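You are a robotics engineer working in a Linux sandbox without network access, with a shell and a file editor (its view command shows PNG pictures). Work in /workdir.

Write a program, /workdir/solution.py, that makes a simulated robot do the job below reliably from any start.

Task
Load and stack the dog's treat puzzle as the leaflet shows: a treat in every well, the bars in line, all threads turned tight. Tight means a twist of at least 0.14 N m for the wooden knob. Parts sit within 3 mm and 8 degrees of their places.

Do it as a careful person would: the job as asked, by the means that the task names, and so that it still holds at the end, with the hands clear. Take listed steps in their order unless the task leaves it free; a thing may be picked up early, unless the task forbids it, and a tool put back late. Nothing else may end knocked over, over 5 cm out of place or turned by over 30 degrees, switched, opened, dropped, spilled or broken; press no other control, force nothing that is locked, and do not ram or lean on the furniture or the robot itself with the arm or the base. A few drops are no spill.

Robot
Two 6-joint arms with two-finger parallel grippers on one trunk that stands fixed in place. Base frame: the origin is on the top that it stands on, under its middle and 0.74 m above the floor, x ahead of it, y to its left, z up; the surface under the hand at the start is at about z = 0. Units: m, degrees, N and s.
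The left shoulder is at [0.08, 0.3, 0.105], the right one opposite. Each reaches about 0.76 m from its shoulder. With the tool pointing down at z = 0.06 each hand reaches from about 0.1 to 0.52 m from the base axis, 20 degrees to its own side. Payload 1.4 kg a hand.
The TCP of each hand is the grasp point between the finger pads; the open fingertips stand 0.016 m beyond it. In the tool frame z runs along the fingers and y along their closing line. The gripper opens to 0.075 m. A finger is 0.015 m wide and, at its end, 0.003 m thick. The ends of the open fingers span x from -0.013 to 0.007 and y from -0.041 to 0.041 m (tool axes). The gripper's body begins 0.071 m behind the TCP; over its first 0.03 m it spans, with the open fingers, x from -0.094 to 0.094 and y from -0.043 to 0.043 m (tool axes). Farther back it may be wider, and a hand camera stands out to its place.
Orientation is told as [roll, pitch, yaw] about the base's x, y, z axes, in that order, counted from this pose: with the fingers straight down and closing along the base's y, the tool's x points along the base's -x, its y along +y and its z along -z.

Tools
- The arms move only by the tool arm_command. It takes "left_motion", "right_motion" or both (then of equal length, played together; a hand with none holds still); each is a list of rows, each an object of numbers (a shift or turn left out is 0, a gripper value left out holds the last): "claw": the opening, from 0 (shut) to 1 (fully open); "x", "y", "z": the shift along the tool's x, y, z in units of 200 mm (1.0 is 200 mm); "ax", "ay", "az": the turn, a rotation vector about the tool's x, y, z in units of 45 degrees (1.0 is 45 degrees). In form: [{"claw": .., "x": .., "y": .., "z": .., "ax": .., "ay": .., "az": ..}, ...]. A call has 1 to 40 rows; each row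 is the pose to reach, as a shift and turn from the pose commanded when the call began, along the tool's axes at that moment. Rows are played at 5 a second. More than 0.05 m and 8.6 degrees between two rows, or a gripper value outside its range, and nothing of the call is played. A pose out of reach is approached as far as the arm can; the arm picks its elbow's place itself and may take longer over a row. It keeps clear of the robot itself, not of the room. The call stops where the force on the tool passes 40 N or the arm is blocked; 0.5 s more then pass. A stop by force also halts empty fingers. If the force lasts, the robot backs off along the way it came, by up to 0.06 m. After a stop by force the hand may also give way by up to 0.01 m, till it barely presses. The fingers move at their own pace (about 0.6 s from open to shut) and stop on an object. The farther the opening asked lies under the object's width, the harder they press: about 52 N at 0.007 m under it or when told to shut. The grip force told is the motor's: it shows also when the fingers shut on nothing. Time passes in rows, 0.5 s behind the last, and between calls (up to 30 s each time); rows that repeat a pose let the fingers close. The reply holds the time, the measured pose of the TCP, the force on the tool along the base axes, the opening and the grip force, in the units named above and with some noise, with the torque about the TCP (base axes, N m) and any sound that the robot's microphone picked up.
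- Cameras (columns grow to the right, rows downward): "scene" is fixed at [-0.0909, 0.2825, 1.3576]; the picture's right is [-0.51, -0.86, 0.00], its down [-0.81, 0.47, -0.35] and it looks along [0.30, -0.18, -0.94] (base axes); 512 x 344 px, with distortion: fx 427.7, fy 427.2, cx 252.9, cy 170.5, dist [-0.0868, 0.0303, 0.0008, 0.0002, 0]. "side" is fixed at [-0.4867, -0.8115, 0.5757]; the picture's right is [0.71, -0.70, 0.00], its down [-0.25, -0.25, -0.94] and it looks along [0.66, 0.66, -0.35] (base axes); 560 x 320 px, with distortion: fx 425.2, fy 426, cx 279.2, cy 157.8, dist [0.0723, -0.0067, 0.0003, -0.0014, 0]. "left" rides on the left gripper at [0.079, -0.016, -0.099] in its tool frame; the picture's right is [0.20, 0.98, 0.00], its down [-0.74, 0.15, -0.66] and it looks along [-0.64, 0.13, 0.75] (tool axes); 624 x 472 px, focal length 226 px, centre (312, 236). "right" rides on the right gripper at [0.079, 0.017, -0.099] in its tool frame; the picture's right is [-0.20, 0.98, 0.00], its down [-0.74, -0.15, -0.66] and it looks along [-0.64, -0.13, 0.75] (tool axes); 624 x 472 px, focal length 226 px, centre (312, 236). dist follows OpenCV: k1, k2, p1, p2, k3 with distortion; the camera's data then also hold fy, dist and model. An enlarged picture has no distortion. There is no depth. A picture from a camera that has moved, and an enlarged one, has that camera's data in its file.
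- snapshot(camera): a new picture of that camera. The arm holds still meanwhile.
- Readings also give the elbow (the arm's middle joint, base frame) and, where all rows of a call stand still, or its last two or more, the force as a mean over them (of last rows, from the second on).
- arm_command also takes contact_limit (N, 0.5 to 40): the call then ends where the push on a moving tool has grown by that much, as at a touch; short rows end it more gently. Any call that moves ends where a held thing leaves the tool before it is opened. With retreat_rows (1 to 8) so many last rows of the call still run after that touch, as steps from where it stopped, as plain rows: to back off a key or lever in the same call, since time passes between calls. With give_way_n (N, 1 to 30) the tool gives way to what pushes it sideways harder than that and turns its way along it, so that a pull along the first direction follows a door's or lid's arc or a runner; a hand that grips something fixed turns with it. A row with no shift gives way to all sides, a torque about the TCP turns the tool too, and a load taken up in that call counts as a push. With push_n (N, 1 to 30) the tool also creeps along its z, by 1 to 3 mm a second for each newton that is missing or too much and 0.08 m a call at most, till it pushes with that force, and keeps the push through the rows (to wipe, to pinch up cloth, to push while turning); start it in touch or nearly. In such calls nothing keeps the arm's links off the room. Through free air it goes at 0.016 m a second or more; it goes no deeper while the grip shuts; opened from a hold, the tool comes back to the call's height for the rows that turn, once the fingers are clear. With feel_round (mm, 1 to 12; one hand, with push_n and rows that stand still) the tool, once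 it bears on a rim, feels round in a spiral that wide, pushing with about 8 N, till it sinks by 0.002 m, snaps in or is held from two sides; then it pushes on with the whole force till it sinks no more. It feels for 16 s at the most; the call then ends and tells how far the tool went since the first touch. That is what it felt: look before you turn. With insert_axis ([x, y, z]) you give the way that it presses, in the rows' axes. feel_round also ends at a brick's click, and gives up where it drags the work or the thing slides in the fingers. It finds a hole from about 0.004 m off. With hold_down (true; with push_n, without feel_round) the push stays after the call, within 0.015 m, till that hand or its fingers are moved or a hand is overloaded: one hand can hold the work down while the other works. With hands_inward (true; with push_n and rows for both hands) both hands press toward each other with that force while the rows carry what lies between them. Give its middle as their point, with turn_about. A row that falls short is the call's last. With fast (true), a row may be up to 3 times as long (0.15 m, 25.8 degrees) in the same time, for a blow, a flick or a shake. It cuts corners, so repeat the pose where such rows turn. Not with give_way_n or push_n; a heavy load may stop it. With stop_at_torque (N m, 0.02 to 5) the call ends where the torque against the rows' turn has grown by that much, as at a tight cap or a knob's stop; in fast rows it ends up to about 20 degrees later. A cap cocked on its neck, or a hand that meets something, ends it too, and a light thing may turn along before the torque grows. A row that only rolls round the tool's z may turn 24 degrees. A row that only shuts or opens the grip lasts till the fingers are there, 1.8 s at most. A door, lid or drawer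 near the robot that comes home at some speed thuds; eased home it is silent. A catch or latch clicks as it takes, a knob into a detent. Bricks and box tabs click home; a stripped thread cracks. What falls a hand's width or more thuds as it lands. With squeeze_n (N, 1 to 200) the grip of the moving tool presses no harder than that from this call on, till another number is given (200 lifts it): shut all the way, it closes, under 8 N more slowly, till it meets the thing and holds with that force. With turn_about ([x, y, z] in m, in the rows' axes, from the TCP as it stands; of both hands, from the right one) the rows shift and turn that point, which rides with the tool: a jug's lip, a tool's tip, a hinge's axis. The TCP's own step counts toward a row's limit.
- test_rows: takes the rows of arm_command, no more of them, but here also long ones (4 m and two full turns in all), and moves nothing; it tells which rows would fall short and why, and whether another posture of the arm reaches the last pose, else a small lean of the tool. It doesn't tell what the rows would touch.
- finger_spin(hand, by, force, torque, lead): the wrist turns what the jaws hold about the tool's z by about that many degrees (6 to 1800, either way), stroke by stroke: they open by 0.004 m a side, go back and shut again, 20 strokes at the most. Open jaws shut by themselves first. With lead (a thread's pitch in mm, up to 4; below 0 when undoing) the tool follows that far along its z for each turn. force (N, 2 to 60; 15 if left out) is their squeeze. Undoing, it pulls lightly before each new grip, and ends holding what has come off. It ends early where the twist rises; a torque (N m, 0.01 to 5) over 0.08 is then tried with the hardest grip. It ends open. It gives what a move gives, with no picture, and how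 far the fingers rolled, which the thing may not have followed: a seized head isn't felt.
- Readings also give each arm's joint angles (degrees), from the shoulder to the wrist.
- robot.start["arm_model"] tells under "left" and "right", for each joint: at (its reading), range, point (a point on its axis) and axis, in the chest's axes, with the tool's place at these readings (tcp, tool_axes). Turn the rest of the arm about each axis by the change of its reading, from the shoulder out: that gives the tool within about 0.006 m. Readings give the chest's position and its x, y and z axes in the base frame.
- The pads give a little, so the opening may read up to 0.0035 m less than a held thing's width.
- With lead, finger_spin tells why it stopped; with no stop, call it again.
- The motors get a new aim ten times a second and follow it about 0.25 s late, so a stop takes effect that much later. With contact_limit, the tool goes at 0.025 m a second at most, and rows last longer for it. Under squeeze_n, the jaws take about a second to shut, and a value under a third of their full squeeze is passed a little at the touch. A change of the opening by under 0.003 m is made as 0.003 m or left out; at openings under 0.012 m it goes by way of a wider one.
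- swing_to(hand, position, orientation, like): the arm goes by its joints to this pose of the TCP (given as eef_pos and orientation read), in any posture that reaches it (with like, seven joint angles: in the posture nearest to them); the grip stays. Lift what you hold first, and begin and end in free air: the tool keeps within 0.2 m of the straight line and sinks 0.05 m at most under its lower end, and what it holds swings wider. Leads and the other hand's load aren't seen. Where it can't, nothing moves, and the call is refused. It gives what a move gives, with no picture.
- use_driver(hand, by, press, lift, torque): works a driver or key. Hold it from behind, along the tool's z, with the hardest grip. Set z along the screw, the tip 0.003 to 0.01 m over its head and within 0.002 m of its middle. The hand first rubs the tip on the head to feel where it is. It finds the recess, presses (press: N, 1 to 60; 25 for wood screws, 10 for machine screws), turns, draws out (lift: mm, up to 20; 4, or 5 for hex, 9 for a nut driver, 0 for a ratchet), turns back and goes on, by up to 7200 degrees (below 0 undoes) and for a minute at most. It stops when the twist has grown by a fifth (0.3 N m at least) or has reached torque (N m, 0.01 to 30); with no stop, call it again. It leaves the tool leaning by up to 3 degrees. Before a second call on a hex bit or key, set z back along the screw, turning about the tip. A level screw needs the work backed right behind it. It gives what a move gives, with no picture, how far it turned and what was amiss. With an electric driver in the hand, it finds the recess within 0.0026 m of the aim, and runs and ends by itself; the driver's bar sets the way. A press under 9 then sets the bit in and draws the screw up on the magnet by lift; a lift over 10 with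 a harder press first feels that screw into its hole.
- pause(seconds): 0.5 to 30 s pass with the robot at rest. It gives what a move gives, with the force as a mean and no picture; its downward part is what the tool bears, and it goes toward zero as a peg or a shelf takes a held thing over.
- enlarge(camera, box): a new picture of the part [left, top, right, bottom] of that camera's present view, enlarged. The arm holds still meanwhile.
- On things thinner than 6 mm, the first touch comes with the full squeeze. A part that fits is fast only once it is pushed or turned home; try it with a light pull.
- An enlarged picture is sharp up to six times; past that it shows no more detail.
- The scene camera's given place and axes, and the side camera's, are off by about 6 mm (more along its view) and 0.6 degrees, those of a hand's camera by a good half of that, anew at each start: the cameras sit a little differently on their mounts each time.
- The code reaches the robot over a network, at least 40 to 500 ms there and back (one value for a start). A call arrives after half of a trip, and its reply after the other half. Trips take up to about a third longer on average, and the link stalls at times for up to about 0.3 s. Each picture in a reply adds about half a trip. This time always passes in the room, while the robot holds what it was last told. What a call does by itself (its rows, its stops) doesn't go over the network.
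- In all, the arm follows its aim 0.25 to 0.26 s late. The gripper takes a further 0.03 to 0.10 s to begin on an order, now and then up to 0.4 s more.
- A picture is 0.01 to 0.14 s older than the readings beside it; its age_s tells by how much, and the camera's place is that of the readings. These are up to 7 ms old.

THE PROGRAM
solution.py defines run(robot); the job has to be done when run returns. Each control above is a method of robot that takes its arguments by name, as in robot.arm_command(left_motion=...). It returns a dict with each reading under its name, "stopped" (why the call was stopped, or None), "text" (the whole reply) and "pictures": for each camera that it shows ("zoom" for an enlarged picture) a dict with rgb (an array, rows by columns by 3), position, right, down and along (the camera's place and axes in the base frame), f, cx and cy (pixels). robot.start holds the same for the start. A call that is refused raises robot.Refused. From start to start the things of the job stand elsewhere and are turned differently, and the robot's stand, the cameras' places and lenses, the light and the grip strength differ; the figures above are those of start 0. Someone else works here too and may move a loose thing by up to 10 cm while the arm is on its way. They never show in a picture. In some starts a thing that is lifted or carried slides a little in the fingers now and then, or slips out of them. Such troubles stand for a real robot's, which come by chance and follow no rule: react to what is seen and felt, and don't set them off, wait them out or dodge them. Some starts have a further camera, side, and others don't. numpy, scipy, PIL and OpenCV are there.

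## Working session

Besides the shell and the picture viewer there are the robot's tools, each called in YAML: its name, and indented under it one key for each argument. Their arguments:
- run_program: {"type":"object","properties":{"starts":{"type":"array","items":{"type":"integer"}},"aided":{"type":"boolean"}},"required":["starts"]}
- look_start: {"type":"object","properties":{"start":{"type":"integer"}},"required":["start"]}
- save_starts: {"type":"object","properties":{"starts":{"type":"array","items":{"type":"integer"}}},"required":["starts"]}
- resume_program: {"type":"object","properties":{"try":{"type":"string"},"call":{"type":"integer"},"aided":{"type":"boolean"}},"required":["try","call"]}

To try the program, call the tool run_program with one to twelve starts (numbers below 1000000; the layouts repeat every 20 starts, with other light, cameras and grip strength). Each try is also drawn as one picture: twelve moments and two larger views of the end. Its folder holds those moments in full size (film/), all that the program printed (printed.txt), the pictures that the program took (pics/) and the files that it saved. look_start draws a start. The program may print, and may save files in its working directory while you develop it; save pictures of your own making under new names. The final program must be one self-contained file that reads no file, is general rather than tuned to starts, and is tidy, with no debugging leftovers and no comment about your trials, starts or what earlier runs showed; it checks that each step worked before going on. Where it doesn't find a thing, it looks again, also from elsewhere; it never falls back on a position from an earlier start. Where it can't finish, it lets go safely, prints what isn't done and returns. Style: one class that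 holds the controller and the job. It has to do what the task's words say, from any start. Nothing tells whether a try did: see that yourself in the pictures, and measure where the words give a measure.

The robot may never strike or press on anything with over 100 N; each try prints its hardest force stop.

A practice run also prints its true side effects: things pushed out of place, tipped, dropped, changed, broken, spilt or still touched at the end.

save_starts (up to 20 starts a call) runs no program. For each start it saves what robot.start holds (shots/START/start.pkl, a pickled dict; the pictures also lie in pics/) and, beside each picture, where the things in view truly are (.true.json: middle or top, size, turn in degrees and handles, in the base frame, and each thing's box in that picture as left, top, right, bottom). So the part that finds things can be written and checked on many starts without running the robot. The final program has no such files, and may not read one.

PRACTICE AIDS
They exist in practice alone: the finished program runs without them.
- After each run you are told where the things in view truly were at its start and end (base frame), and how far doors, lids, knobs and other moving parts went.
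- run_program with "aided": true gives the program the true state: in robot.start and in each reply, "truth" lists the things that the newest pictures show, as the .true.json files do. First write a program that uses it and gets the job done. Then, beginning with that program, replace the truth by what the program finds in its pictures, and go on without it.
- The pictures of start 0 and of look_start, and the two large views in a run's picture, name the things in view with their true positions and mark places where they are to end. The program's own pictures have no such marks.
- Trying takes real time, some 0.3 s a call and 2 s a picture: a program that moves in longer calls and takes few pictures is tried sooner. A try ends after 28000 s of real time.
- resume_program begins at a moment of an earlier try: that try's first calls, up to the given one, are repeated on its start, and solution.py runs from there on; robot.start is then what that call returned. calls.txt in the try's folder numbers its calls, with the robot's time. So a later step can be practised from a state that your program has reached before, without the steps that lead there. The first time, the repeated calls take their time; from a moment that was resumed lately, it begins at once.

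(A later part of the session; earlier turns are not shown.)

```bash
cd /workdir && python3 -c "
import json,pickle
for s in range(20):
    d=json.load(open(f'shots/{s}/pics/000_scene.true.json'))
    st=pickle.load(open(f'shots/{s}/start.pkl','rb'))
    print('START',s, list(st['pictures']), st['left_eef_pos'], st['right_eef_pos'], st['chest position'], st['pictures']['scene']['position'], st['pictures']['scene']['f'],st['pictures']['scene']['rgb'].shape, st['pictures']['left']['f'], st['pictures']['left']['rgb'].shape)
    for t in d['things']: print('   ',t['name'],t['centre'],t['size'],t['yaw'],t['tilt'],{k:v for k,v in t.items() if k not in ('name','centre','size','yaw','tilt','box')})
"; python3 -c "
import numpy,scipy,cv2,PIL; print(numpy.__version__,scipy.__version__,cv2.__version__,PIL.__version__)
import importlib
for m in ['matplotlib','sklearn','torch','numba','skimage']:
    try: importlib.import_module(m); print(m,'ok')
    except Exception as e: print(m,'no')
"; which gcc g++ cc
```

```text
START 0 ['scene', 'right', 'left', 'side'] [0.3969, 0.2956, 0.1209] [0.3961, -0.2952, 0.1241] [-0.0001, 0.0002, 0.105] [-0.0909  0.2825  1.3576] 427.7 (344, 512, 3) 226.3 (472, 624, 3)
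    treat puzzle base [0.418, 0.101, 0.049] [0.24, 0.11, 0.099] 71.0 0 {'foot_top_z': [0.0, 0.099]}
    beige dog treat [0.438, -0.123, 0.011] [0.035, 0.02, 0.013] 59.0 0 {'foot_top_z': [0.004, 0.017]}
    beige dog treat [0.284, -0.226, 0.011] [0.035, 0.02, 0.013] 173.0 0 {'foot_top_z': [0.004, 0.017]}
    blue treat bar [0.38, 0.38, 0.015] [0.2, 0.056, 0.022] -90.0 0 {'foot_top_z': [0.004, 0.026]}
    brown dog treat [0.342, -0.178, 0.011] [0.035, 0.02, 0.013] -154.0 0 {'foot_top_z': [0.004, 0.017]}
    brown dog treat [0.303, -0.294, 0.007] [0.035, 0.02, 0.013] 94.0 0 {'foot_top_z': [0.0, 0.013]}
    yellow treat bar [0.465, 0.38, 0.015] [0.2, 0.056, 0.022] -90.0 0 {'foot_top_z': [0.004, 0.026]}
    green dog treat [0.348, -0.129, 0.011] [0.035, 0.02, 0.013] -95.0 0 {'foot_top_z': [0.004, 0.017]}
    green dog treat [0.37, -0.26, 0.011] [0.035, 0.02, 0.013] 173.0 0 {'foot_top_z': [0.004, 0.017]}
    red cover bar [0.295, 0.38, 0.011] [0.2, 0.056, 0.014] -90.0 0 {'foot_top_z': [0.004, 0.018]}
    wooden knob [0.452, -0.175, 0.02] [0.036, 0.036, 0.032] 90.0 0 {'foot_top_z': [0.004, 0.036]}
    puzzle parts tray [0.38, 0.38, 0.007] [0.25, 0.27, 0.014] -90.0 0 {'foot_top_z': [0.0, 0.014]}
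    dog treat tray [0.37, -0.175, 0.007] [0.2, 0.24, 0.014] -90.0 0 {'foot_top_z': [0.0, 0.014]}
    leaflet [0.642, 0.096, 0.133] [0.42, 0.193, 0.265] -90.0 0 {'foot_top_z': [0.0, 0.265]}
START 1 ['scene', 'right', 'left', 'side'] [0.3968, 0.2953, 0.1271] [0.399, -0.2957, 0.1267] [0.0001, -0.0, 0.1049] [0.1137 0.203  1.0359] 427.7 (344, 512, 3) 226.3 (472, 624, 3)
    treat puzzle base [0.302, -0.051, 0.049] [0.24, 0.11, 0.099] -12.0 0 {'foot_top_z': [0.0, 0.099]}
    beige dog treat [0.418, -0.221, 0.011] [0.035, 0.02, 0.013] -57.0 0 {'foot_top_z': [0.004, 0.017]}
    beige dog treat [0.367, -0.266, 0.011] [0.035, 0.02, 0.013] 132.0 0 {'foot_top_z': [0.004, 0.017]}
    blue treat bar [0.38, 0.28, 0.015] [0.2, 0.056, 0.022] -90.0 0 {'foot_top_z': [0.004, 0.026]}
    brown dog treat [0.391, -0.397, 0.007] [0.035, 0.02, 0.013] 67.0 0 {'foot_top_z': [0.0, 0.013]}
    brown dog treat [0.356, -0.345, 0.011] [0.035, 0.02, 0.013] 169.0 0 {'foot_top_z': [0.004, 0.017]}
    yellow treat bar [0.465, 0.28, 0.015] [0.2, 0.056, 0.022] -90.0 0 {'foot_top_z': [0.004, 0.026]}
    green dog treat [0.311, -0.197, 0.011] [0.035, 0.02, 0.013] 142.0 0 {'foot_top_z': [0.004, 0.017]}
    green dog treat [0.318, -0.394, 0.007] [0.035, 0.02, 0.013] 3.0 0 {'foot_top_z': [0.0, 0.013]}
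    red cover bar [0.295, 0.28, 0.011] [0.2, 0.056, 0.014] -90.0 0 {'foot_top_z': [0.004, 0.018]}
    wooden knob [0.452, -0.275, 0.02] [0.036, 0.036, 0.032] 90.0 0 {'foot_top_z': [0.004, 0.036]}
    puzzle parts tray [0.38, 0.28, 0.007] [0.25, 0.27, 0.014] -90.0 0 {'foot_top_z': [0.0, 0.014]}
    dog treat tray [0.37, -0.275, 0.007] [0.2, 0.24, 0.014] -90.0 0 {'foot_top_z': [0.0, 0.014]}
    leaflet [0.635, 0.04, 0.133] [0.42, 0.193, 0.265] -92.0 0 {'foot_top_z': [0.0, 0.265]}
START 2 ['scene', 'right', 'left', 'side'] [0.3968, 0.295, 0.12] [0.3963, -0.2959, 0.1236] [0.0, -0.0002, 0.105] [ 0.0117 -0.0179  1.0526] 427.7 (344, 512, 3) 226.3 (472, 624, 3)
    treat puzzle base [0.268, 0.031, 0.049] [0.24, 0.11, 0.099] 18.0 0 {'foot_top_z': [0.0, 0.099]}
    beige dog treat [0.409, -0.313, 0.011] [0.035, 0.02, 0.013] -71.0 0 {'foot_top_z': [0.004, 0.017]}
    beige dog treat [0.259, -0.286, 0.011] [0.035, 0.02, 0.013] -93.0 0 {'foot_top_z': [0.004, 0.017]}
    blue treat bar [0.33, 0.33, 0.015] [0.2, 0.056, 0.022] -90.0 0 {'foot_top_z': [0.004, 0.026]}
    brown dog treat [0.262, -0.223, 0.011] [0.035, 0.02, 0.013] 125.0 0 {'foot_top_z': [0.004, 0.017]}
    brown dog treat [0.311, -0.288, 0.011] [0.035, 0.02, 0.013] -84.0 0 {'foot_top_z': [0.004, 0.017]}
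    yellow treat bar [0.415, 0.33, 0.015] [0.2, 0.056, 0.022] -90.0 0 {'foot_top_z': [0.004, 0.026]}
    green dog treat [0.242, -0.106, 0.007] [0.035, 0.02, 0.013] 149.0 0 {'foot_top_z': [0.0, 0.013]}
    green dog treat [0.363, -0.29, 0.011] [0.035, 0.02, 0.013] -75.0 0 {'foot_top_z': [0.004, 0.017]}
    red cover bar [0.245, 0.33, 0.011] [0.2, 0.056, 0.014] -90.0 0 {'foot_top_z': [0.004, 0.018]}
    wooden knob [0.413, -0.234, 0.02] [0.036, 0.036, 0.032] 92.0 0 {'foot_top_z': [0.004, 0.036]}
    puzzle parts tray [0.33, 0.33, 0.007] [0.25, 0.27, 0.014] -90.0 0 {'foot_top_z': [0.0, 0.014]}
    dog treat tray [0.331, -0.237, 0.007] [0.2, 0.24, 0.014] -88.0 0 {'foot_top_z': [0.0, 0.014]}
    leaflet [0.58, 0.04, 0.133] [0.42, 0.193, 0.265] -90.0 0 {'foot_top_z': [0.0, 0.265]}
    ice pop stand [0.545, 0.48, -0.171] [0.21, 0.125, 0.048] -90.0 0 {'foot_top_z': [-0.195, -0.147]}
START 3 ['scene', 'right', 'left', 'side'] [0.392, 0.2951, 0.1214] [0.3966, -0.2953, 0.1238] [-0.0001, 0.0, 0.1049] [-0.099   0.3724  1.3249] 427.7 (344, 512, 3) 226.3 (472, 624, 3)
    treat puzzle base [0.313, 0.054, 0.049] [0.24, 0.11, 0.099] 167.0 0 {'foot_top_z': [0.0, 0.099]}
    beige dog treat [0.411, -0.101, 0.011] [0.035, 0.02, 0.013] 75.0 0 {'foot_top_z': [0.004, 0.017]}
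    beige dog treat [0.344, -0.214, 0.011] [0.035, 0.02, 0.013] -138.0 0 {'foot_top_z': [0.004, 0.017]}
    blue treat bar [0.38, 0.38, 0.015] [0.2, 0.056, 0.022] -90.0 0 {'foot_top_z': [0.004, 0.026]}
    brown dog treat [0.296, -0.125, 0.011] [0.035, 0.02, 0.013] -86.0 0 {'foot_top_z': [0.004, 0.017]}
    brown dog treat [0.289, -0.293, 0.007] [0.035, 0.02, 0.013] 172.0 0 {'foot_top_z': [0.0, 0.013]}
    yellow treat bar [0.465, 0.38, 0.015] [0.2, 0.056, 0.022] -90.0 0 {'foot_top_z': [0.004, 0.026]}
    green dog treat [0.348, -0.129, 0.011] [0.035, 0.02, 0.013] -95.0 0 {'foot_top_z': [0.004, 0.017]}
    green dog treat [0.444, -0.26, 0.011] [0.035, 0.02, 0.013] -176.0 0 {'foot_top_z': [0.004, 0.017]}
    red cover bar [0.295, 0.38, 0.011] [0.2, 0.056, 0.014] -90.0 0 {'foot_top_z': [0.004, 0.018]}
    wooden knob [0.452, -0.175, 0.02] [0.036, 0.036, 0.032] 90.0 0 {'foot_top_z': [0.004, 0.036]}
    puzzle parts tray [0.38, 0.38, 0.007] [0.25, 0.27, 0.014] -90.0 0 {'foot_top_z': [0.0, 0.014]}
    dog treat tray [0.37, -0.175, 0.007] [0.2, 0.24, 0.014] -90.0 0 {'foot_top_z': [0.0, 0.014]}
    leaflet [0.636, 0.026, 0.133] [0.42, 0.193, 0.265] -91.0 0 {'foot_top_z': [0.0, 0.265]}
    lemon bar [0.595, -0.375, -0.179] [0.05, 0.115, 0.024] -92.0 0 {'foot_top_z': [-0.191, -0.167]}
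    cooling tray [0.595, -0.33, -0.188] [0.2, 0.17, 0.014] -90.0 0 {'foot_top_z': [-0.195, -0.181]}
START 4 ['scene', 'right', 'left', 'side'] [0.3911, 0.2957, 0.1219] [0.3966, -0.2956, 0.1236] [-0.0, 0.0002, 0.1048] [0.1588 0.0464 1.0825] 421.3 (344, 512, 3) 226.3 (472, 624, 3)
    treat puzzle base [0.335, 0.091, 0.049] [0.24, 0.11, 0.099] 174.0 0 {'foot_top_z': [0.0, 0.099]}
    beige dog treat [0.307, -0.148, 0.011] [0.035, 0.02, 0.013] -143.0 0 {'foot_top_z': [0.004, 0.017]}
    beige dog treat [0.226, -0.2, 0.011] [0.035, 0.02, 0.013] -63.0 0 {'foot_top_z': [0.004, 0.017]}
    blue treat bar [0.33, 0.33, 0.015] [0.2, 0.056, 0.022] -90.0 0 {'foot_top_z': [0.004, 0.026]}
    brown dog treat [0.349, -0.289, 0.011] [0.035, 0.02, 0.013] 53.0 0 {'foot_top_z': [0.004, 0.017]}
    brown dog treat [0.334, -0.214, 0.011] [0.035, 0.02, 0.013] 34.0 0 {'foot_top_z': [0.004, 0.017]}
    yellow treat bar [0.415, 0.33, 0.015] [0.2, 0.056, 0.022] -90.0 0 {'foot_top_z': [0.004, 0.026]}
    green dog treat [0.279, -0.116, 0.011] [0.035, 0.02, 0.013] -173.0 0 {'foot_top_z': [0.004, 0.017]}
    green dog treat [0.232, -0.344, 0.007] [0.035, 0.02, 0.013] -8.0 0 {'foot_top_z': [0.0, 0.013]}
    red cover bar [0.245, 0.33, 0.011] [0.2, 0.056, 0.014] -90.0 0 {'foot_top_z': [0.004, 0.018]}
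    wooden knob [0.4, -0.222, 0.02] [0.036, 0.036, 0.032] 78.0 0 {'foot_top_z': [0.004, 0.036]}
    puzzle parts tray [0.33, 0.33, 0.007] [0.25, 0.27, 0.014] -90.0 0 {'foot_top_z': [0.0, 0.014]}
    dog treat tray [0.32, -0.205, 0.007] [0.2, 0.24, 0.014] -102.0 0 {'foot_top_z': [0.0, 0.014]}
    leaflet [0.587, 0.039, 0.133] [0.42, 0.193, 0.265] -92.0 0 {'foot_top_z': [0.0, 0.265]}
START 5 ['scene', 'right', 'left', 'side'] [0.3969, 0.2952, 0.1207] [0.3959, -0.2956, 0.1242] [0.0, -0.0001, 0.105] [0.0281 0.0027 1.0522] 362.9 (344, 512, 3) 226.3 (472, 624, 3)
    treat puzzle base [0.324, 0.09, 0.049] [0.24, 0.11, 0.099] -24.0 0 {'foot_top_z': [0.0, 0.099]}
    beige dog treat [0.382, -0.107, 0.011] [0.035, 0.02, 0.013] 12.0 0 {'foot_top_z': [0.004, 0.017]}
    beige dog treat [0.236, -0.233, 0.011] [0.035, 0.02, 0.013] 155.0 0 {'foot_top_z': [0.004, 0.017]}
    blue treat bar [0.33, 0.38, 0.015] [0.2, 0.056, 0.022] -90.0 0 {'foot_top_z': [0.004, 0.026]}
    brown dog treat [0.327, -0.242, 0.011] [0.035, 0.02, 0.013] -159.0 0 {'foot_top_z': [0.004, 0.017]}
    brown dog treat [0.302, -0.167, 0.011] [0.035, 0.02, 0.013] 81.0 0 {'foot_top_z': [0.004, 0.017]}
    yellow treat bar [0.415, 0.38, 0.015] [0.2, 0.056, 0.022] -90.0 0 {'foot_top_z': [0.004, 0.026]}
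    green dog treat [0.319, -0.076, 0.011] [0.035, 0.02, 0.013] -164.0 0 {'foot_top_z': [0.004, 0.017]}
    green dog treat [0.259, -0.145, 0.011] [0.035, 0.02, 0.013] -7.0 0 {'foot_top_z': [0.004, 0.017]}
    red cover bar [0.245, 0.38, 0.011] [0.2, 0.056, 0.014] -90.0 0 {'foot_top_z': [0.004, 0.018]}
    wooden knob [0.398, -0.166, 0.02] [0.036, 0.036, 0.032] 85.0 0 {'foot_top_z': [0.004, 0.036]}
    puzzle parts tray [0.33, 0.38, 0.007] [0.25, 0.27, 0.014] -90.0 0 {'foot_top_z': [0.0, 0.014]}
    dog treat tray [0.316, -0.159, 0.007] [0.2, 0.24, 0.014] -95.0 0 {'foot_top_z': [0.0, 0.014]}
    leaflet [0.58, 0.09, 0.133] [0.42, 0.193, 0.265] -90.0 0 {'foot_top_z': [0.0, 0.265]}
START 6 ['scene', 'right', 'left', 'side'] [0.3947, 0.2959, 0.1217] [0.3988, -0.2946, 0.1241] [-0.0001, -0.0001, 0.105] [0.0702 0.0606 1.0496] 427.7 (344, 512, 3) 226.3 (472, 624, 3)
    treat puzzle base [0.336, 0.035, 0.049] [0.24, 0.11, 0.099] -28.0 0 {'foot_top_z': [0.0, 0.099]}
    beige dog treat [0.415, -0.277, 0.011] [0.035, 0.02, 0.013] 44.0 0 {'foot_top_z': [0.004, 0.017]}
    beige dog treat [0.397, -0.339, 0.007] [0.035, 0.02, 0.013] -8.0 0 {'foot_top_z': [0.0, 0.013]}
    blue treat bar [0.38, 0.33, 0.015] [0.2, 0.056, 0.022] -90.0 0 {'foot_top_z': [0.004, 0.026]}
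    brown dog treat [0.296, -0.175, 0.011] [0.035, 0.02, 0.013] -86.0 0 {'foot_top_z': [0.004, 0.017]}
    brown dog treat [0.331, -0.245, 0.011] [0.035, 0.02, 0.013] -164.0 0 {'foot_top_z': [0.004, 0.017]}
    yellow treat bar [0.465, 0.33, 0.015] [0.2, 0.056, 0.022] -90.0 0 {'foot_top_z': [0.004, 0.026]}
    green dog treat [0.35, -0.146, 0.011] [0.035, 0.02, 0.013] 108.0 0 {'foot_top_z': [0.004, 0.017]}
    green dog treat [0.303, -0.309, 0.011] [0.035, 0.02, 0.013] -178.0 0 {'foot_top_z': [0.004, 0.017]}
    red cover bar [0.295, 0.33, 0.011] [0.2, 0.056, 0.014] -90.0 0 {'foot_top_z': [0.004, 0.018]}
    wooden knob [0.452, -0.225, 0.02] [0.036, 0.036, 0.032] 90.0 0 {'foot_top_z': [0.004, 0.036]}
    puzzle parts tray [0.38, 0.33, 0.007] [0.25, 0.27, 0.014] -90.0 0 {'foot_top_z': [0.0, 0.014]}
    dog treat tray [0.37, -0.225, 0.007] [0.2, 0.24, 0.014] -90.0 0 {'foot_top_z': [0.0, 0.014]}
    leaflet [0.63, -0.041, 0.133] [0.42, 0.193, 0.265] -90.0 0 {'foot_top_z': [0.0, 0.265]}
START 7 ['scene', 'right', 'left', 'side'] [0.3953, 0.2953, 0.1207] [0.3959, -0.2958, 0.1246] [0.0, -0.0002, 0.1051] [ 0.0596 -0.0313  1.049 ] 400.3 (344, 512, 3) 226.3 (472, 624, 3)
    treat puzzle base [0.317, 0.083, 0.049] [0.24, 0.11, 0.099] 58.0 0 {'foot_top_z': [0.0, 0.099]}
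    beige dog treat [0.356, -0.179, 0.011] [0.035, 0.02, 0.013] 95.0 0 {'foot_top_z': [0.004, 0.017]}
    beige dog treat [0.255, -0.256, 0.011] [0.035, 0.02, 0.013] 53.0 0 {'foot_top_z': [0.004, 0.017]}
    blue treat bar [0.33, 0.38, 0.015] [0.2, 0.056, 0.022] -90.0 0 {'foot_top_z': [0.004, 0.026]}
    brown dog treat [0.238, -0.159, 0.011] [0.035, 0.02, 0.013] -105.0 0 {'foot_top_z': [0.004, 0.017]}
    brown dog treat [0.277, -0.17, 0.011] [0.035, 0.02, 0.013] 88.0 0 {'foot_top_z': [0.004, 0.017]}
    yellow treat bar [0.415, 0.38, 0.015] [0.2, 0.056, 0.022] -90.0 0 {'foot_top_z': [0.004, 0.026]}
    green dog treat [0.314, -0.12, 0.011] [0.035, 0.02, 0.013] 81.0 0 {'foot_top_z': [0.004, 0.017]}
    green dog treat [0.364, -0.266, 0.011] [0.035, 0.02, 0.013] -30.0 0 {'foot_top_z': [0.004, 0.017]}
    red cover bar [0.245, 0.38, 0.011] [0.2, 0.056, 0.014] -90.0 0 {'foot_top_z': [0.004, 0.018]}
    wooden knob [0.399, -0.191, 0.02] [0.036, 0.036, 0.032] 88.0 0 {'foot_top_z': [0.004, 0.036]}
    puzzle parts tray [0.33, 0.38, 0.007] [0.25, 0.27, 0.014] -90.0 0 {'foot_top_z': [0.0, 0.014]}
    dog treat tray [0.317, -0.188, 0.007] [0.2, 0.24, 0.014] -92.0 0 {'foot_top_z': [0.0, 0.014]}
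    leaflet [0.582, 0.068, 0.133] [0.42, 0.193, 0.265] -90.0 0 {'foot_top_z': [0.0, 0.265]}
START 8 ['scene', 'right', 'left', 'side'] [0.397, 0.2954, 0.1094] [0.3968, -0.2955, 0.124] [0.0001, 0.0002, 0.1049] [-0.0034  0.1134  1.0577] 396.0 (344, 512, 3) 226.3 (472, 624, 3)
    treat puzzle base [0.227, 0.084, 0.049] [0.24, 0.11, 0.099] -1.0 0 {'foot_top_z': [0.0, 0.099]}
    beige dog treat [0.343, -0.171, 0.011] [0.035, 0.02, 0.013] -122.0 0 {'foot_top_z': [0.004, 0.017]}
    beige dog treat [0.305, -0.343, 0.007] [0.035, 0.02, 0.013] 146.0 0 {'foot_top_z': [0.0, 0.013]}
    blue treat bar [0.28, 0.33, 0.015] [0.2, 0.056, 0.022] -90.0 0 {'foot_top_z': [0.004, 0.026]}
    brown dog treat [0.3, -0.241, 0.011] [0.035, 0.02, 0.013] 88.0 0 {'foot_top_z': [0.004, 0.017]}
    brown dog treat [0.245, -0.248, 0.011] [0.035, 0.02, 0.013] 16.0 0 {'foot_top_z': [0.004, 0.017]}
    yellow treat bar [0.365, 0.33, 0.015] [0.2, 0.056, 0.022] -90.0 0 {'foot_top_z': [0.004, 0.026]}
    green dog treat [0.248, -0.179, 0.011] [0.035, 0.02, 0.013] -95.0 0 {'foot_top_z': [0.004, 0.017]}
    green dog treat [0.194, -0.245, 0.011] [0.035, 0.02, 0.013] -60.0 0 {'foot_top_z': [0.004, 0.017]}
    red cover bar [0.195, 0.33, 0.011] [0.2, 0.056, 0.014] -90.0 0 {'foot_top_z': [0.004, 0.018]}
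    wooden knob [0.352, -0.225, 0.02] [0.036, 0.036, 0.032] 90.0 0 {'foot_top_z': [0.004, 0.036]}
    puzzle parts tray [0.28, 0.33, 0.007] [0.25, 0.27, 0.014] -90.0 0 {'foot_top_z': [0.0, 0.014]}
    dog treat tray [0.27, -0.225, 0.007] [0.2, 0.24, 0.014] -90.0 0 {'foot_top_z': [0.0, 0.014]}
    leaflet [0.541, 0.034, 0.133] [0.42, 0.193, 0.265] -90.0 0 {'foot_top_z': [0.0, 0.265]}
START 9 ['scene', 'right', 'left', 'side'] [0.397, 0.2958, 0.11] [0.3964, -0.2957, 0.1239] [-0.0001, 0.0001, 0.105] [-0.1447  0.3268  1.3614] 427.7 (344, 512, 3) 226.3 (472, 624, 3)
    treat puzzle base [0.249, 0.122, 0.049] [0.24, 0.11, 0.099] -165.0 0 {'foot_top_z': [0.0, 0.099]}
    beige dog treat [0.3, -0.121, 0.011] [0.035, 0.02, 0.013] -77.0 0 {'foot_top_z': [0.004, 0.017]}
< truncated lines 142-169 >
...ight', 'left', 'side'] [0.3959, 0.2954, 0.1205] [0.3967, -0.2951, 0.124] [0.0, 0.0, 0.1049] [-0.0041  0.3233  1.3469] 427.7 (344, 512, 3) 226.3 (472, 624, 3)
    treat puzzle base [0.351, 0.076, 0.049] [0.24, 0.11, 0.099] -20.0 0 {'foot_top_z': [0.0, 0.099]}
    beige dog treat [0.436, -0.17, 0.011] [0.035, 0.02, 0.013] 73.0 0 {'foot_top_z': [0.004, 0.017]}
    beige dog treat [0.393, -0.199, 0.011] [0.035, 0.02, 0.013] 75.0 0 {'foot_top_z': [0.004, 0.017]}
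    blue treat bar [0.38, 0.33, 0.015] [0.2, 0.056, 0.022] -90.0 0 {'foot_top_z': [0.004, 0.026]}
    brown dog treat [0.401, -0.273, 0.011] [0.035, 0.02, 0.013] -163.0 0 {'foot_top_z': [0.004, 0.017]}
    brown dog treat [0.326, -0.235, 0.011] [0.035, 0.02, 0.013] -162.0 0 {'foot_top_z': [0.004, 0.017]}
    yellow treat bar [0.465, 0.33, 0.015] [0.2, 0.056, 0.022] -90.0 0 {'foot_top_z': [0.004, 0.026]}
    green dog treat [0.365, -0.343, 0.007] [0.035, 0.02, 0.013] -49.0 0 {'foot_top_z': [0.0, 0.013]}
    green dog treat [0.347, -0.148, 0.011] [0.035, 0.02, 0.013] 104.0 0 {'foot_top_z': [0.004, 0.017]}
    red cover bar [0.295, 0.33, 0.011] [0.2, 0.056, 0.014] -90.0 0 {'foot_top_z': [0.004, 0.018]}
    wooden knob [0.452, -0.225, 0.02] [0.036, 0.036, 0.032] 90.0 0 {'foot_top_z': [0.004, 0.036]}
    puzzle parts tray [0.38, 0.33, 0.007] [0.25, 0.27, 0.014] -90.0 0 {'foot_top_z': [0.0, 0.014]}
    dog treat tray [0.37, -0.225, 0.007] [0.2, 0.24, 0.014] -90.0 0 {'foot_top_z': [0.0, 0.014]}
    leaflet [0.636, 0.035, 0.133] [0.42, 0.193, 0.265] -91.0 0 {'foot_top_z': [0.0, 0.265]}
START 12 ['scene', 'right', 'left', 'side'] [0.3984, 0.2952, 0.1127] [0.3958, -0.2971, 0.1298] [0.0001, 0.0001, 0.1052] [0.0644 0.169  1.0177] 420.7 (344, 512, 3) 226.3 (472, 624, 3)
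    treat puzzle base [0.299, -0.03, 0.049] [0.24, 0.11, 0.099] 29.0 0 {'foot_top_z': [0.0, 0.099]}
    beige dog treat [0.406, -0.252, 0.011] [0.035, 0.02, 0.013] -71.0 0 {'foot_top_z': [0.004, 0.017]}
    beige dog treat [0.305, -0.373, 0.011] [0.035, 0.02, 0.013] -4.0 0 {'foot_top_z': [0.004, 0.017]}
    blue treat bar [0.38, 0.23, 0.015] [0.2, 0.056, 0.022] -90.0 0 {'foot_top_z': [0.004, 0.026]}
    brown dog treat [0.318, -0.321, 0.011] [0.035, 0.02, 0.013] 31.0 0 {'foot_top_z': [0.004, 0.017]}
    brown dog treat [0.297, -0.264, 0.011] [0.035, 0.02, 0.013] -168.0 0 {'foot_top_z': [0.004, 0.017]}
    yellow treat bar [0.465, 0.23, 0.015] [0.2, 0.056, 0.022] -90.0 0 {'foot_top_z': [0.004, 0.026]}
    green dog treat [0.337, -0.441, 0.007] [0.035, 0.02, 0.013] 33.0 0 {'foot_top_z': [0.0, 0.013]}
    green dog treat [0.391, -0.38, 0.011] [0.035, 0.02, 0.013] -178.0 0 {'foot_top_z': [0.004, 0.017]}
    red cover bar [0.295, 0.23, 0.011] [0.2, 0.056, 0.014] -90.0 0 {'foot_top_z': [0.004, 0.018]}
    wooden knob [0.464, -0.3, 0.02] [0.036, 0.036, 0.032] 96.0 0 {'foot_top_z': [0.004, 0.036]}
    dog treat tray [0.382, -0.309, 0.007] [0.2, 0.24, 0.014] -84.0 0 {'foot_top_z': [0.0, 0.014]}
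    puzzle parts tray [0.38, 0.23, 0.007] [0.25, 0.27, 0.014] -90.0 0 {'foot_top_z': [0.0, 0.014]}
    perch tray [0.3, 0.37, -0.188] [0.25, 0.27, 0.014] -90.0 0 {'foot_top_z': [-0.195, -0.181]}
    leaflet [0.639, -0.051, 0.133] [0.42, 0.193, 0.265] -91.0 0 {'foot_top_z': [0.0, 0.265]}
    ice pop stand [0.595, 0.38, -0.171] [0.21, 0.125, 0.048] -90.0 0 {'foot_top_z': [-0.195, -0.147]}
START 13 ['scene', 'right', 'left', 'side'] [0.3918, 0.2956, 0.1221] [0.3963, -0.2954, 0.1242] [0.0001, -0.0001, 0.105] [-0.028   0.1513  1.0026] 427.7 (344, 512, 3) 226.3 (472, 624, 3)
    treat puzzle base [0.403, -0.006, 0.049] [0.24, 0.11, 0.099] -106.0 0 {'foot_top_z': [0.0, 0.099]}
    beige dog treat [0.41, -0.205, 0.011] [0.035, 0.02, 0.013] -64.0 0 {'foot_top_z': [0.004, 0.017]}
    beige dog treat [0.296, -0.321, 0.011] [0.035, 0.02, 0.013] -95.0 0 {'foot_top_z': [0.004, 0.017]}
    blue treat bar [0.38, 0.28, 0.015] [0.2, 0.056, 0.022] -90.0 0 {'foot_top_z': [0.004, 0.026]}
    brown dog treat [0.275, -0.228, 0.011] [0.035, 0.02, 0.013] 126.0 0 {'foot_top_z': [0.004, 0.017]}
    brown dog treat [0.348, -0.325, 0.011] [0.035, 0.02, 0.013] -86.0 0 {'foot_top_z': [0.004, 0.017]}
    yellow treat bar [0.465, 0.28, 0.015] [0.2, 0.056, 0.022] -90.0 0 {'foot_top_z': [0.004, 0.026]}
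    green dog treat [0.348, -0.229, 0.011] [0.035, 0.02, 0.013] -95.0 0 {'foot_top_z': [0.004, 0.017]}
    green dog treat [0.424, -0.351, 0.011] [0.035, 0.02, 0.013] 14.0 0 {'foot_top_z': [0.004, 0.017]}
    red cover bar [0.295, 0.28, 0.011] [0.2, 0.056, 0.014] -90.0 0 {'foot_top_z': [0.004, 0.018]}
    wooden knob [0.452, -0.275, 0.02] [0.036, 0.036, 0.032] 90.0 0 {'foot_top_z': [0.004, 0.036]}
    puzzle parts tray [0.38, 0.28, 0.007] [0.25, 0.27, 0.014] -90.0 0 {'foot_top_z': [0.0, 0.014]}
    dog treat tray [0.37, -0.275, 0.007] [0.2, 0.24, 0.014] -90.0 0 {'foot_top_z': [0.0, 0.014]}
    leaflet [0.623, -0.086, 0.133] [0.42, 0.193, 0.265] -91.0 0 {'foot_top_z': [0.0, 0.265]}
START 14 ['scene', 'right', 'left', 'side'] [0.3958, 0.295, 0.1205] [0.3967, -0.2954, 0.1233] [0.0, 0.0002, 0.1051] [0.1529 0.0959 1.0663] 427.7 (344, 512, 3) 226.3 (472, 624, 3)
    treat puzzle base [0.326, -0.008, 0.049] [0.24, 0.11, 0.099] 68.0 0 {'foot_top_z': [0.0, 0.099]}
    beige dog treat [0.403, -0.251, 0.011] [0.035, 0.02, 0.013] 0.0 0 {'foot_top_z': [0.004, 0.017]}
    beige dog treat [0.276, -0.359, 0.011] [0.035, 0.02, 0.013] 4.0 0 {'foot_top_z': [0.004, 0.017]}
    blue treat bar [0.38, 0.28, 0.015] [0.2, 0.056, 0.022] -90.0 0 {'foot_top_z': [0.004, 0.026]}
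    brown dog treat [0.37, -0.202, 0.011] [0.035, 0.02, 0.013] 134.0 0 {'foot_top_z': [0.004, 0.017]}
    brown dog treat [0.387, -0.346, 0.011] [0.035, 0.02, 0.013] -168.0 0 {'foot_top_z': [0.004, 0.017]}
    yellow treat bar [0.465, 0.28, 0.015] [0.2, 0.056, 0.022] -90.0 0 {'foot_top_z': [0.004, 0.026]}
    green dog treat [0.303, -0.278, 0.011] [0.035, 0.02, 0.013] 129.0 0 {'foot_top_z': [0.004, 0.017]}
    green dog treat [0.281, -0.205, 0.011] [0.035, 0.02, 0.013] 163.0 0 {'foot_top_z': [0.004, 0.017]}
    red cover bar [0.295, 0.28, 0.011] [0.2, 0.056, 0.014] -90.0 0 {'foot_top_z': [0.004, 0.018]}
    wooden knob [0.452, -0.275, 0.02] [0.036, 0.036, 0.032] 90.0 0 {'foot_top_z': [0.004, 0.036]}
    puzzle parts tray [0.38, 0.28, 0.007] [0.25, 0.27, 0.014] -90.0 0 {'foot_top_z': [0.0, 0.014]}
    dog treat tray [0.37, -0.275, 0.007] [0.2, 0.24, 0.014] -90.0 0 {'foot_top_z': [0.0, 0.014]}
    perch tray [0.3, 0.42, -0.188] [0.25, 0.27, 0.014] -90.0 0 {'foot_top_z': [-0.195, -0.181]}
    leaflet [0.63, -0.01, 0.133] [0.42, 0.193, 0.265] -90.0 0 {'foot_top_z': [0.0, 0.265]}
    ice pop stand [0.595, 0.43, -0.171] [0.21, 0.125, 0.048] -90.0 0 {'foot_top_z': [-0.195, -0.147]}
START 15 ['scene', 'right', 'left', 'side'] [0.3965, 0.2959, 0.1204] [0.3978, -0.2951, 0.124] [0.0, 0.0001, 0.1049] [-0.0396  0.288   1.017 ] 398.2 (344, 512, 3) 226.3 (472, 624, 3)
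    treat puzzle base [0.28, 0.112, 0.049] [0.24, 0.11, 0.099] 36.0 0 {'foot_top_z': [0.0, 0.099]}
    beige dog treat [0.386, -0.103, 0.011] [0.035, 0.02, 0.013] -146.0 0 {'foot_top_z': [0.004, 0.017]}
    beige dog treat [0.234, -0.198, 0.011] [0.035, 0.02, 0.013] 104.0 0 {'foot_top_z': [0.004, 0.017]}
    blue treat bar [0.33, 0.38, 0.015] [0.2, 0.056, 0.022] -90.0 0 {'foot_top_z': [0.004, 0.026]}
    brown dog treat [0.276, -0.133, 0.011] [0.035, 0.02, 0.013] -110.0 0 {'foot_top_z': [0.004, 0.017]}
    brown dog treat [0.346, -0.254, 0.011] [0.035, 0.02, 0.013] 83.0 0 {'foot_top_z': [0.004, 0.017]}
    yellow treat bar [0.415, 0.38, 0.015] [0.2, 0.056, 0.022] -90.0 0 {'foot_top_z': [0.004, 0.026]}
    green dog treat [0.336, -0.144, 0.011] [0.035, 0.02, 0.013] -63.0 0 {'foot_top_z': [0.004, 0.017]}
    green dog treat [0.279, -0.293, 0.007] [0.035, 0.02, 0.013] -148.0 0 {'foot_top_z': [0.0, 0.013]}
    red cover bar [0.245, 0.38, 0.011] [0.2, 0.056, 0.014] -90.0 0 {'foot_top_z': [0.004, 0.018]}
    wooden knob [0.402, -0.175, 0.02] [0.036, 0.036, 0.032] 90.0 0 {'foot_top_z': [0.004, 0.036]}
    puzzle parts tray [0.33, 0.38, 0.007] [0.25, 0.27, 0.014] -90.0 0 {'foot_top_z': [0.0, 0.014]}
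    dog treat tray [0.32, -0.175, 0.007] [0.2, 0.24, 0.014] -90.0 0 {'foot_top_z': [0.0, 0.014]}
    leaflet [0.584, 0.091, 0.133] [0.42, 0.193, 0.265] -90.0 0 {'foot_top_z': [0.0, 0.265]}
START 16 ['scene', 'right', 'left', 'side'] [0.3959, 0.2955, 0.121] [0.3964, -0.295, 0.1243] [0.0001, 0.0001, 0.1051] [-0.1541  0.3611  1.3265] 427.7 (344, 512, 3) 226.3 (472, 624, 3)
    treat puzzle base [0.27, 0.055, 0.049] [0.24, 0.11, 0.099] 21.0 0 {'foot_top_z': [0.0, 0.099]}
    beige dog treat [0.291, -0.211, 0.011] [0.035, 0.02, 0.013] 164.0 0 {'foot_top_z': [0.004, 0.017]}
    beige dog treat [0.276, -0.299, 0.011] [0.035, 0.02, 0.013] -93.0 0 {'foot_top_z': [0.004, 0.017]}
    blue treat bar [0.28, 0.33, 0.015] [0.2, 0.056, 0.022] -90.0 0 {'foot_top_z': [0.004, 0.026]}
    brown dog treat [0.193, -0.158, 0.011] [0.035, 0.02, 0.013] 87.0 0 {'foot_top_z': [0.004, 0.017]}
    brown dog treat [0.271, -0.107, 0.007] [0.035, 0.02, 0.013] 122.0 0 {'foot_top_z': [0.0, 0.013]}
    yellow treat bar [0.365, 0.33, 0.015] [0.2, 0.056, 0.022] -90.0 0 {'foot_top_z': [0.004, 0.026]}
    green dog treat [0.248, -0.179, 0.011] [0.035, 0.02, 0.013] -95.0 0 {'foot_top_z': [0.004, 0.017]}
    green dog treat [0.335, -0.347, 0.007] [0.035, 0.02, 0.013] -68.0 0 {'foot_top_z': [0.0, 0.013]}
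    red cover bar [0.195, 0.33, 0.011] [0.2, 0.056, 0.014] -90.0 0 {'foot_top_z': [0.004, 0.018]}
    wooden knob [0.352, -0.225, 0.02] [0.036, 0.036, 0.032] 90.0 0 {'foot_top_z': [0.004, 0.036]}
    puzzle parts tray [0.28, 0.33, 0.007] [0.25, 0.27, 0.014] -90.0 0 {'foot_top_z': [0.0, 0.014]}
    dog treat tray [0.27, -0.225, 0.007] [0.2, 0.24, 0.014] -90.0 0 {'foot_top_z': [0.0, 0.014]}
    leaflet [0.533, 0.043, 0.133] [0.42, 0.193, 0.265] -90.0 0 {'foot_top_z': [0.0, 0.265]}
START 17 ['scene', 'right', 'left', 'side'] [0.397, 0.2953, 0.1273] [0.3967, -0.295, 0.1239] [0.0002, -0.0001, 0.105] [0.0028 0.158  1.0196] 427.7 (344, 512, 3) 226.3 (472, 624, 3)
    treat puzzle base [0.28, -0.028, 0.049] [0.24, 0.11, 0.099] 167.0 0 {'foot_top_z': [0.0, 0.099]}
    beige dog treat [0.245, -0.223, 0.011] [0.035, 0.02, 0.013] 86.0 0 {'foot_top_z': [0.004, 0.017]}
    beige dog treat [0.309, -0.271, 0.011] [0.035, 0.02, 0.013] 137.0 0 {'foot_top_z': [0.004, 0.017]}
    blue treat bar [0.33, 0.28, 0.015] [0.2, 0.056, 0.022] -90.0 0 {'foot_top_z': [0.004, 0.026]}
    brown dog treat [0.36, -0.319, 0.011] [0.035, 0.02, 0.013] -129.0 0 {'foot_top_z': [0.004, 0.017]}
    brown dog treat [0.242, -0.392, 0.007] [0.035, 0.02, 0.013] 21.0 0 {'foot_top_z': [0.0, 0.013]}
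    yellow treat bar [0.415, 0.28, 0.015] [0.2, 0.056, 0.022] -90.0 0 {'foot_top_z': [0.004, 0.026]}
    green dog treat [0.248, -0.305, 0.011] [0.035, 0.02, 0.013] 173.0 0 {'foot_top_z': [0.004, 0.017]}
    green dog treat [0.308, -0.321, 0.011] [0.035, 0.02, 0.013] 35.0 0 {'foot_top_z': [0.004, 0.017]}
    red cover bar [0.245, 0.28, 0.011] [0.2, 0.056, 0.014] -90.0 0 {'foot_top_z': [0.004, 0.018]}
    wooden knob [0.406, -0.259, 0.02] [0.036, 0.036, 0.032] 94.0 0 {'foot_top_z': [0.004, 0.036]}
    puzzle parts tray [0.33, 0.28, 0.007] [0.25, 0.27, 0.014] -90.0 0 {'foot_top_z': [0.0, 0.014]}
    dog treat tray [0.325, -0.265, 0.007] [0.2, 0.24, 0.014] -86.0 0 {'foot_top_z': [0.0, 0.014]}
    leaflet [0.584, 0.093, 0.133] [0.42, 0.193, 0.265] -88.0 0 {'foot_top_z': [0.0, 0.265]}
START 18 ['scene', 'right', 'left', 'side'] [0.3965, 0.2953, 0.1269] [0.395, -0.2952, 0.125] [0.0, -0.0, 0.105] [ 0.2523 -0.0691  1.0459] 313.7 (344, 512, 3) 226.3 (472, 624, 3)
    treat puzzle base [0.314, 0.055, 0.049] [0.24, 0.11, 0.099] 174.0 0 {'foot_top_z': [0.0, 0.099]}
    beige dog treat [0.398, -0.13, 0.011] [0.035, 0.02, 0.013] -75.0 0 {'foot_top_z': [0.004, 0.017]}
    beige dog treat [0.298, -0.233, 0.011] [0.035, 0.02, 0.013] -93.0 0 {'foot_top_z': [0.004, 0.017]}
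    blue treat bar [0.38, 0.33, 0.015] [0.2, 0.056, 0.022] -90.0 0 {'foot_top_z': [0.004, 0.026]}
    brown dog treat [0.337, -0.19, 0.011] [0.035, 0.02, 0.013] -176.0 0 {'foot_top_z': [0.004, 0.017]}
    brown dog treat [0.388, -0.188, 0.011] [0.035, 0.02, 0.013] -4.0 0 {'foot_top_z': [0.004, 0.017]}
    yellow treat bar [0.465, 0.33, 0.015] [0.2, 0.056, 0.022] -90.0 0 {'foot_top_z': [0.004, 0.026]}
    green dog treat [0.346, -0.14, 0.011] [0.035, 0.02, 0.013] -93.0 0 {'foot_top_z': [0.004, 0.017]}
    green dog treat [0.434, -0.248, 0.011] [0.035, 0.02, 0.013] 166.0 0 {'foot_top_z': [0.004, 0.017]}
    red cover bar [0.295, 0.33, 0.011] [0.2, 0.056, 0.014] -90.0 0 {'foot_top_z': [0.004, 0.018]}
    wooden knob [0.452, -0.182, 0.02] [0.036, 0.036, 0.032] 92.0 0 {'foot_top_z': [0.004, 0.036]}
    puzzle parts tray [0.38, 0.33, 0.007] [0.25, 0.27, 0.014] -90.0 0 {'foot_top_z': [0.0, 0.014]}
    dog treat tray [0.37, -0.185, 0.007] [0.2, 0.24, 0.014] -88.0 0 {'foot_top_z': [0.0, 0.014]}
    leaflet [0.629, 0.062, 0.133] [0.42, 0.193, 0.265] -90.0 0 {'foot_top_z': [0.0, 0.265]}
    cooling tray [0.595, -0.38, -0.188] [0.2, 0.17, 0.014] -90.0 0 {'foot_top_z': [-0.195, -0.181]}
START 19 ['scene', 'right', 'left', 'side'] [0.3978, 0.2955, 0.1068] [0.3967, -0.2955, 0.1237] [0.0, 0.0, 0.105] [-0.0036  0.1204  1.0322] 427.7 (344, 512, 3) 226.3 (472, 624, 3)
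    treat puzzle base [0.318, -0.024, 0.049] [0.24, 0.11, 0.099] 7.0 0 {'foot_top_z': [0.0, 0.099]}
    beige dog treat [0.374, -0.395, 0.007] [0.035, 0.02, 0.013] -77.0 0 {'foot_top_z': [0.0, 0.013]}
    beige dog treat [0.275, -0.298, 0.011] [0.035, 0.02, 0.013] 3.0 0 {'foot_top_z': [0.004, 0.017]}
    blue treat bar [0.38, 0.28, 0.015] [0.2, 0.056, 0.022] -90.0 0 {'foot_top_z': [0.004, 0.026]}
    brown dog treat [0.333, -0.235, 0.011] [0.035, 0.02, 0.013] -119.0 0 {'foot_top_z': [0.004, 0.017]}
    brown dog treat [0.35, -0.289, 0.011] [0.035, 0.02, 0.013] -82.0 0 {'foot_top_z': [0.004, 0.017]}
    yellow treat bar [0.465, 0.28, 0.015] [0.2, 0.056, 0.022] -90.0 0 {'foot_top_z': [0.004, 0.026]}
    green dog treat [0.442, -0.2, 0.011] [0.035, 0.02, 0.013] 69.0 0 {'foot_top_z': [0.004, 0.017]}
    green dog treat [0.289, -0.156, 0.007] [0.035, 0.02, 0.013] -18.0 0 {'foot_top_z': [0.0, 0.013]}
    red cover bar [0.295, 0.28, 0.011] [0.2, 0.056, 0.014] -90.0 0 {'foot_top_z': [0.004, 0.018]}
    wooden knob [0.452, -0.275, 0.02] [0.036, 0.036, 0.032] 90.0 0 {'foot_top_z': [0.004, 0.036]}
    puzzle parts tray [0.38, 0.28, 0.007] [0.25, 0.27, 0.014] -90.0 0 {'foot_top_z': [0.0, 0.014]}
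    dog treat tray [0.37, -0.275, 0.007] [0.2, 0.24, 0.014] -90.0 0 {'foot_top_z': [0.0, 0.014]}
    leaflet [0.63, -0.01, 0.133] [0.42, 0.193, 0.265] -90.0 0 {'foot_top_z': [0.0, 0.265]}
    cooling tray [0.595, -0.43, -0.188] [0.2, 0.17, 0.014] -90.0 0 {'foot_top_z': [-0.195, -0.181]}
2.3.5 1.16.1 4.12.0 12.3.0
matplotlib no
sklearn no
torch no
numba no
skimage nowhich: no gcc in (/usr/local/sbin:/usr/local/bin:/usr/sbin:/usr/bin:/sbin:/bin)
which: no g++ in (/usr/local/sbin:/usr/local/bin:/usr/sbin:/usr/bin:/sbin:/bin)
which: no cc in (/usr/local/sbin:/usr/local/bin:/usr/sbin:/usr/bin:/sbin:/bin)
```

```bash
cd /workdir && mkdir -p view && python3 -c "
from PIL import Image
for k in range(2):
  W=Image.new('RGB',(512*3,344*4))
  for i in range(10):
    s=k*10+i
    im=Image.open(f'shots/{s}/pics/000_scene.png'); print(im.size,end=' ')
    W.paste(im.resize((512,344)),((i%3)*512,(i//3)*344))
  W.save(f'view/scenes{k}.png')
"
```

```text
(512, 344) (512, 344) (512, 344) (512, 344) (512, 344) (512, 344) (512, 344) (512, 344) (512, 344) (512, 344) (512, 344) (512, 344) (512, 344) (512, 344) (512, 344) (512, 344) (512, 344) (512, 344) (512, 344) (512, 344) 
```

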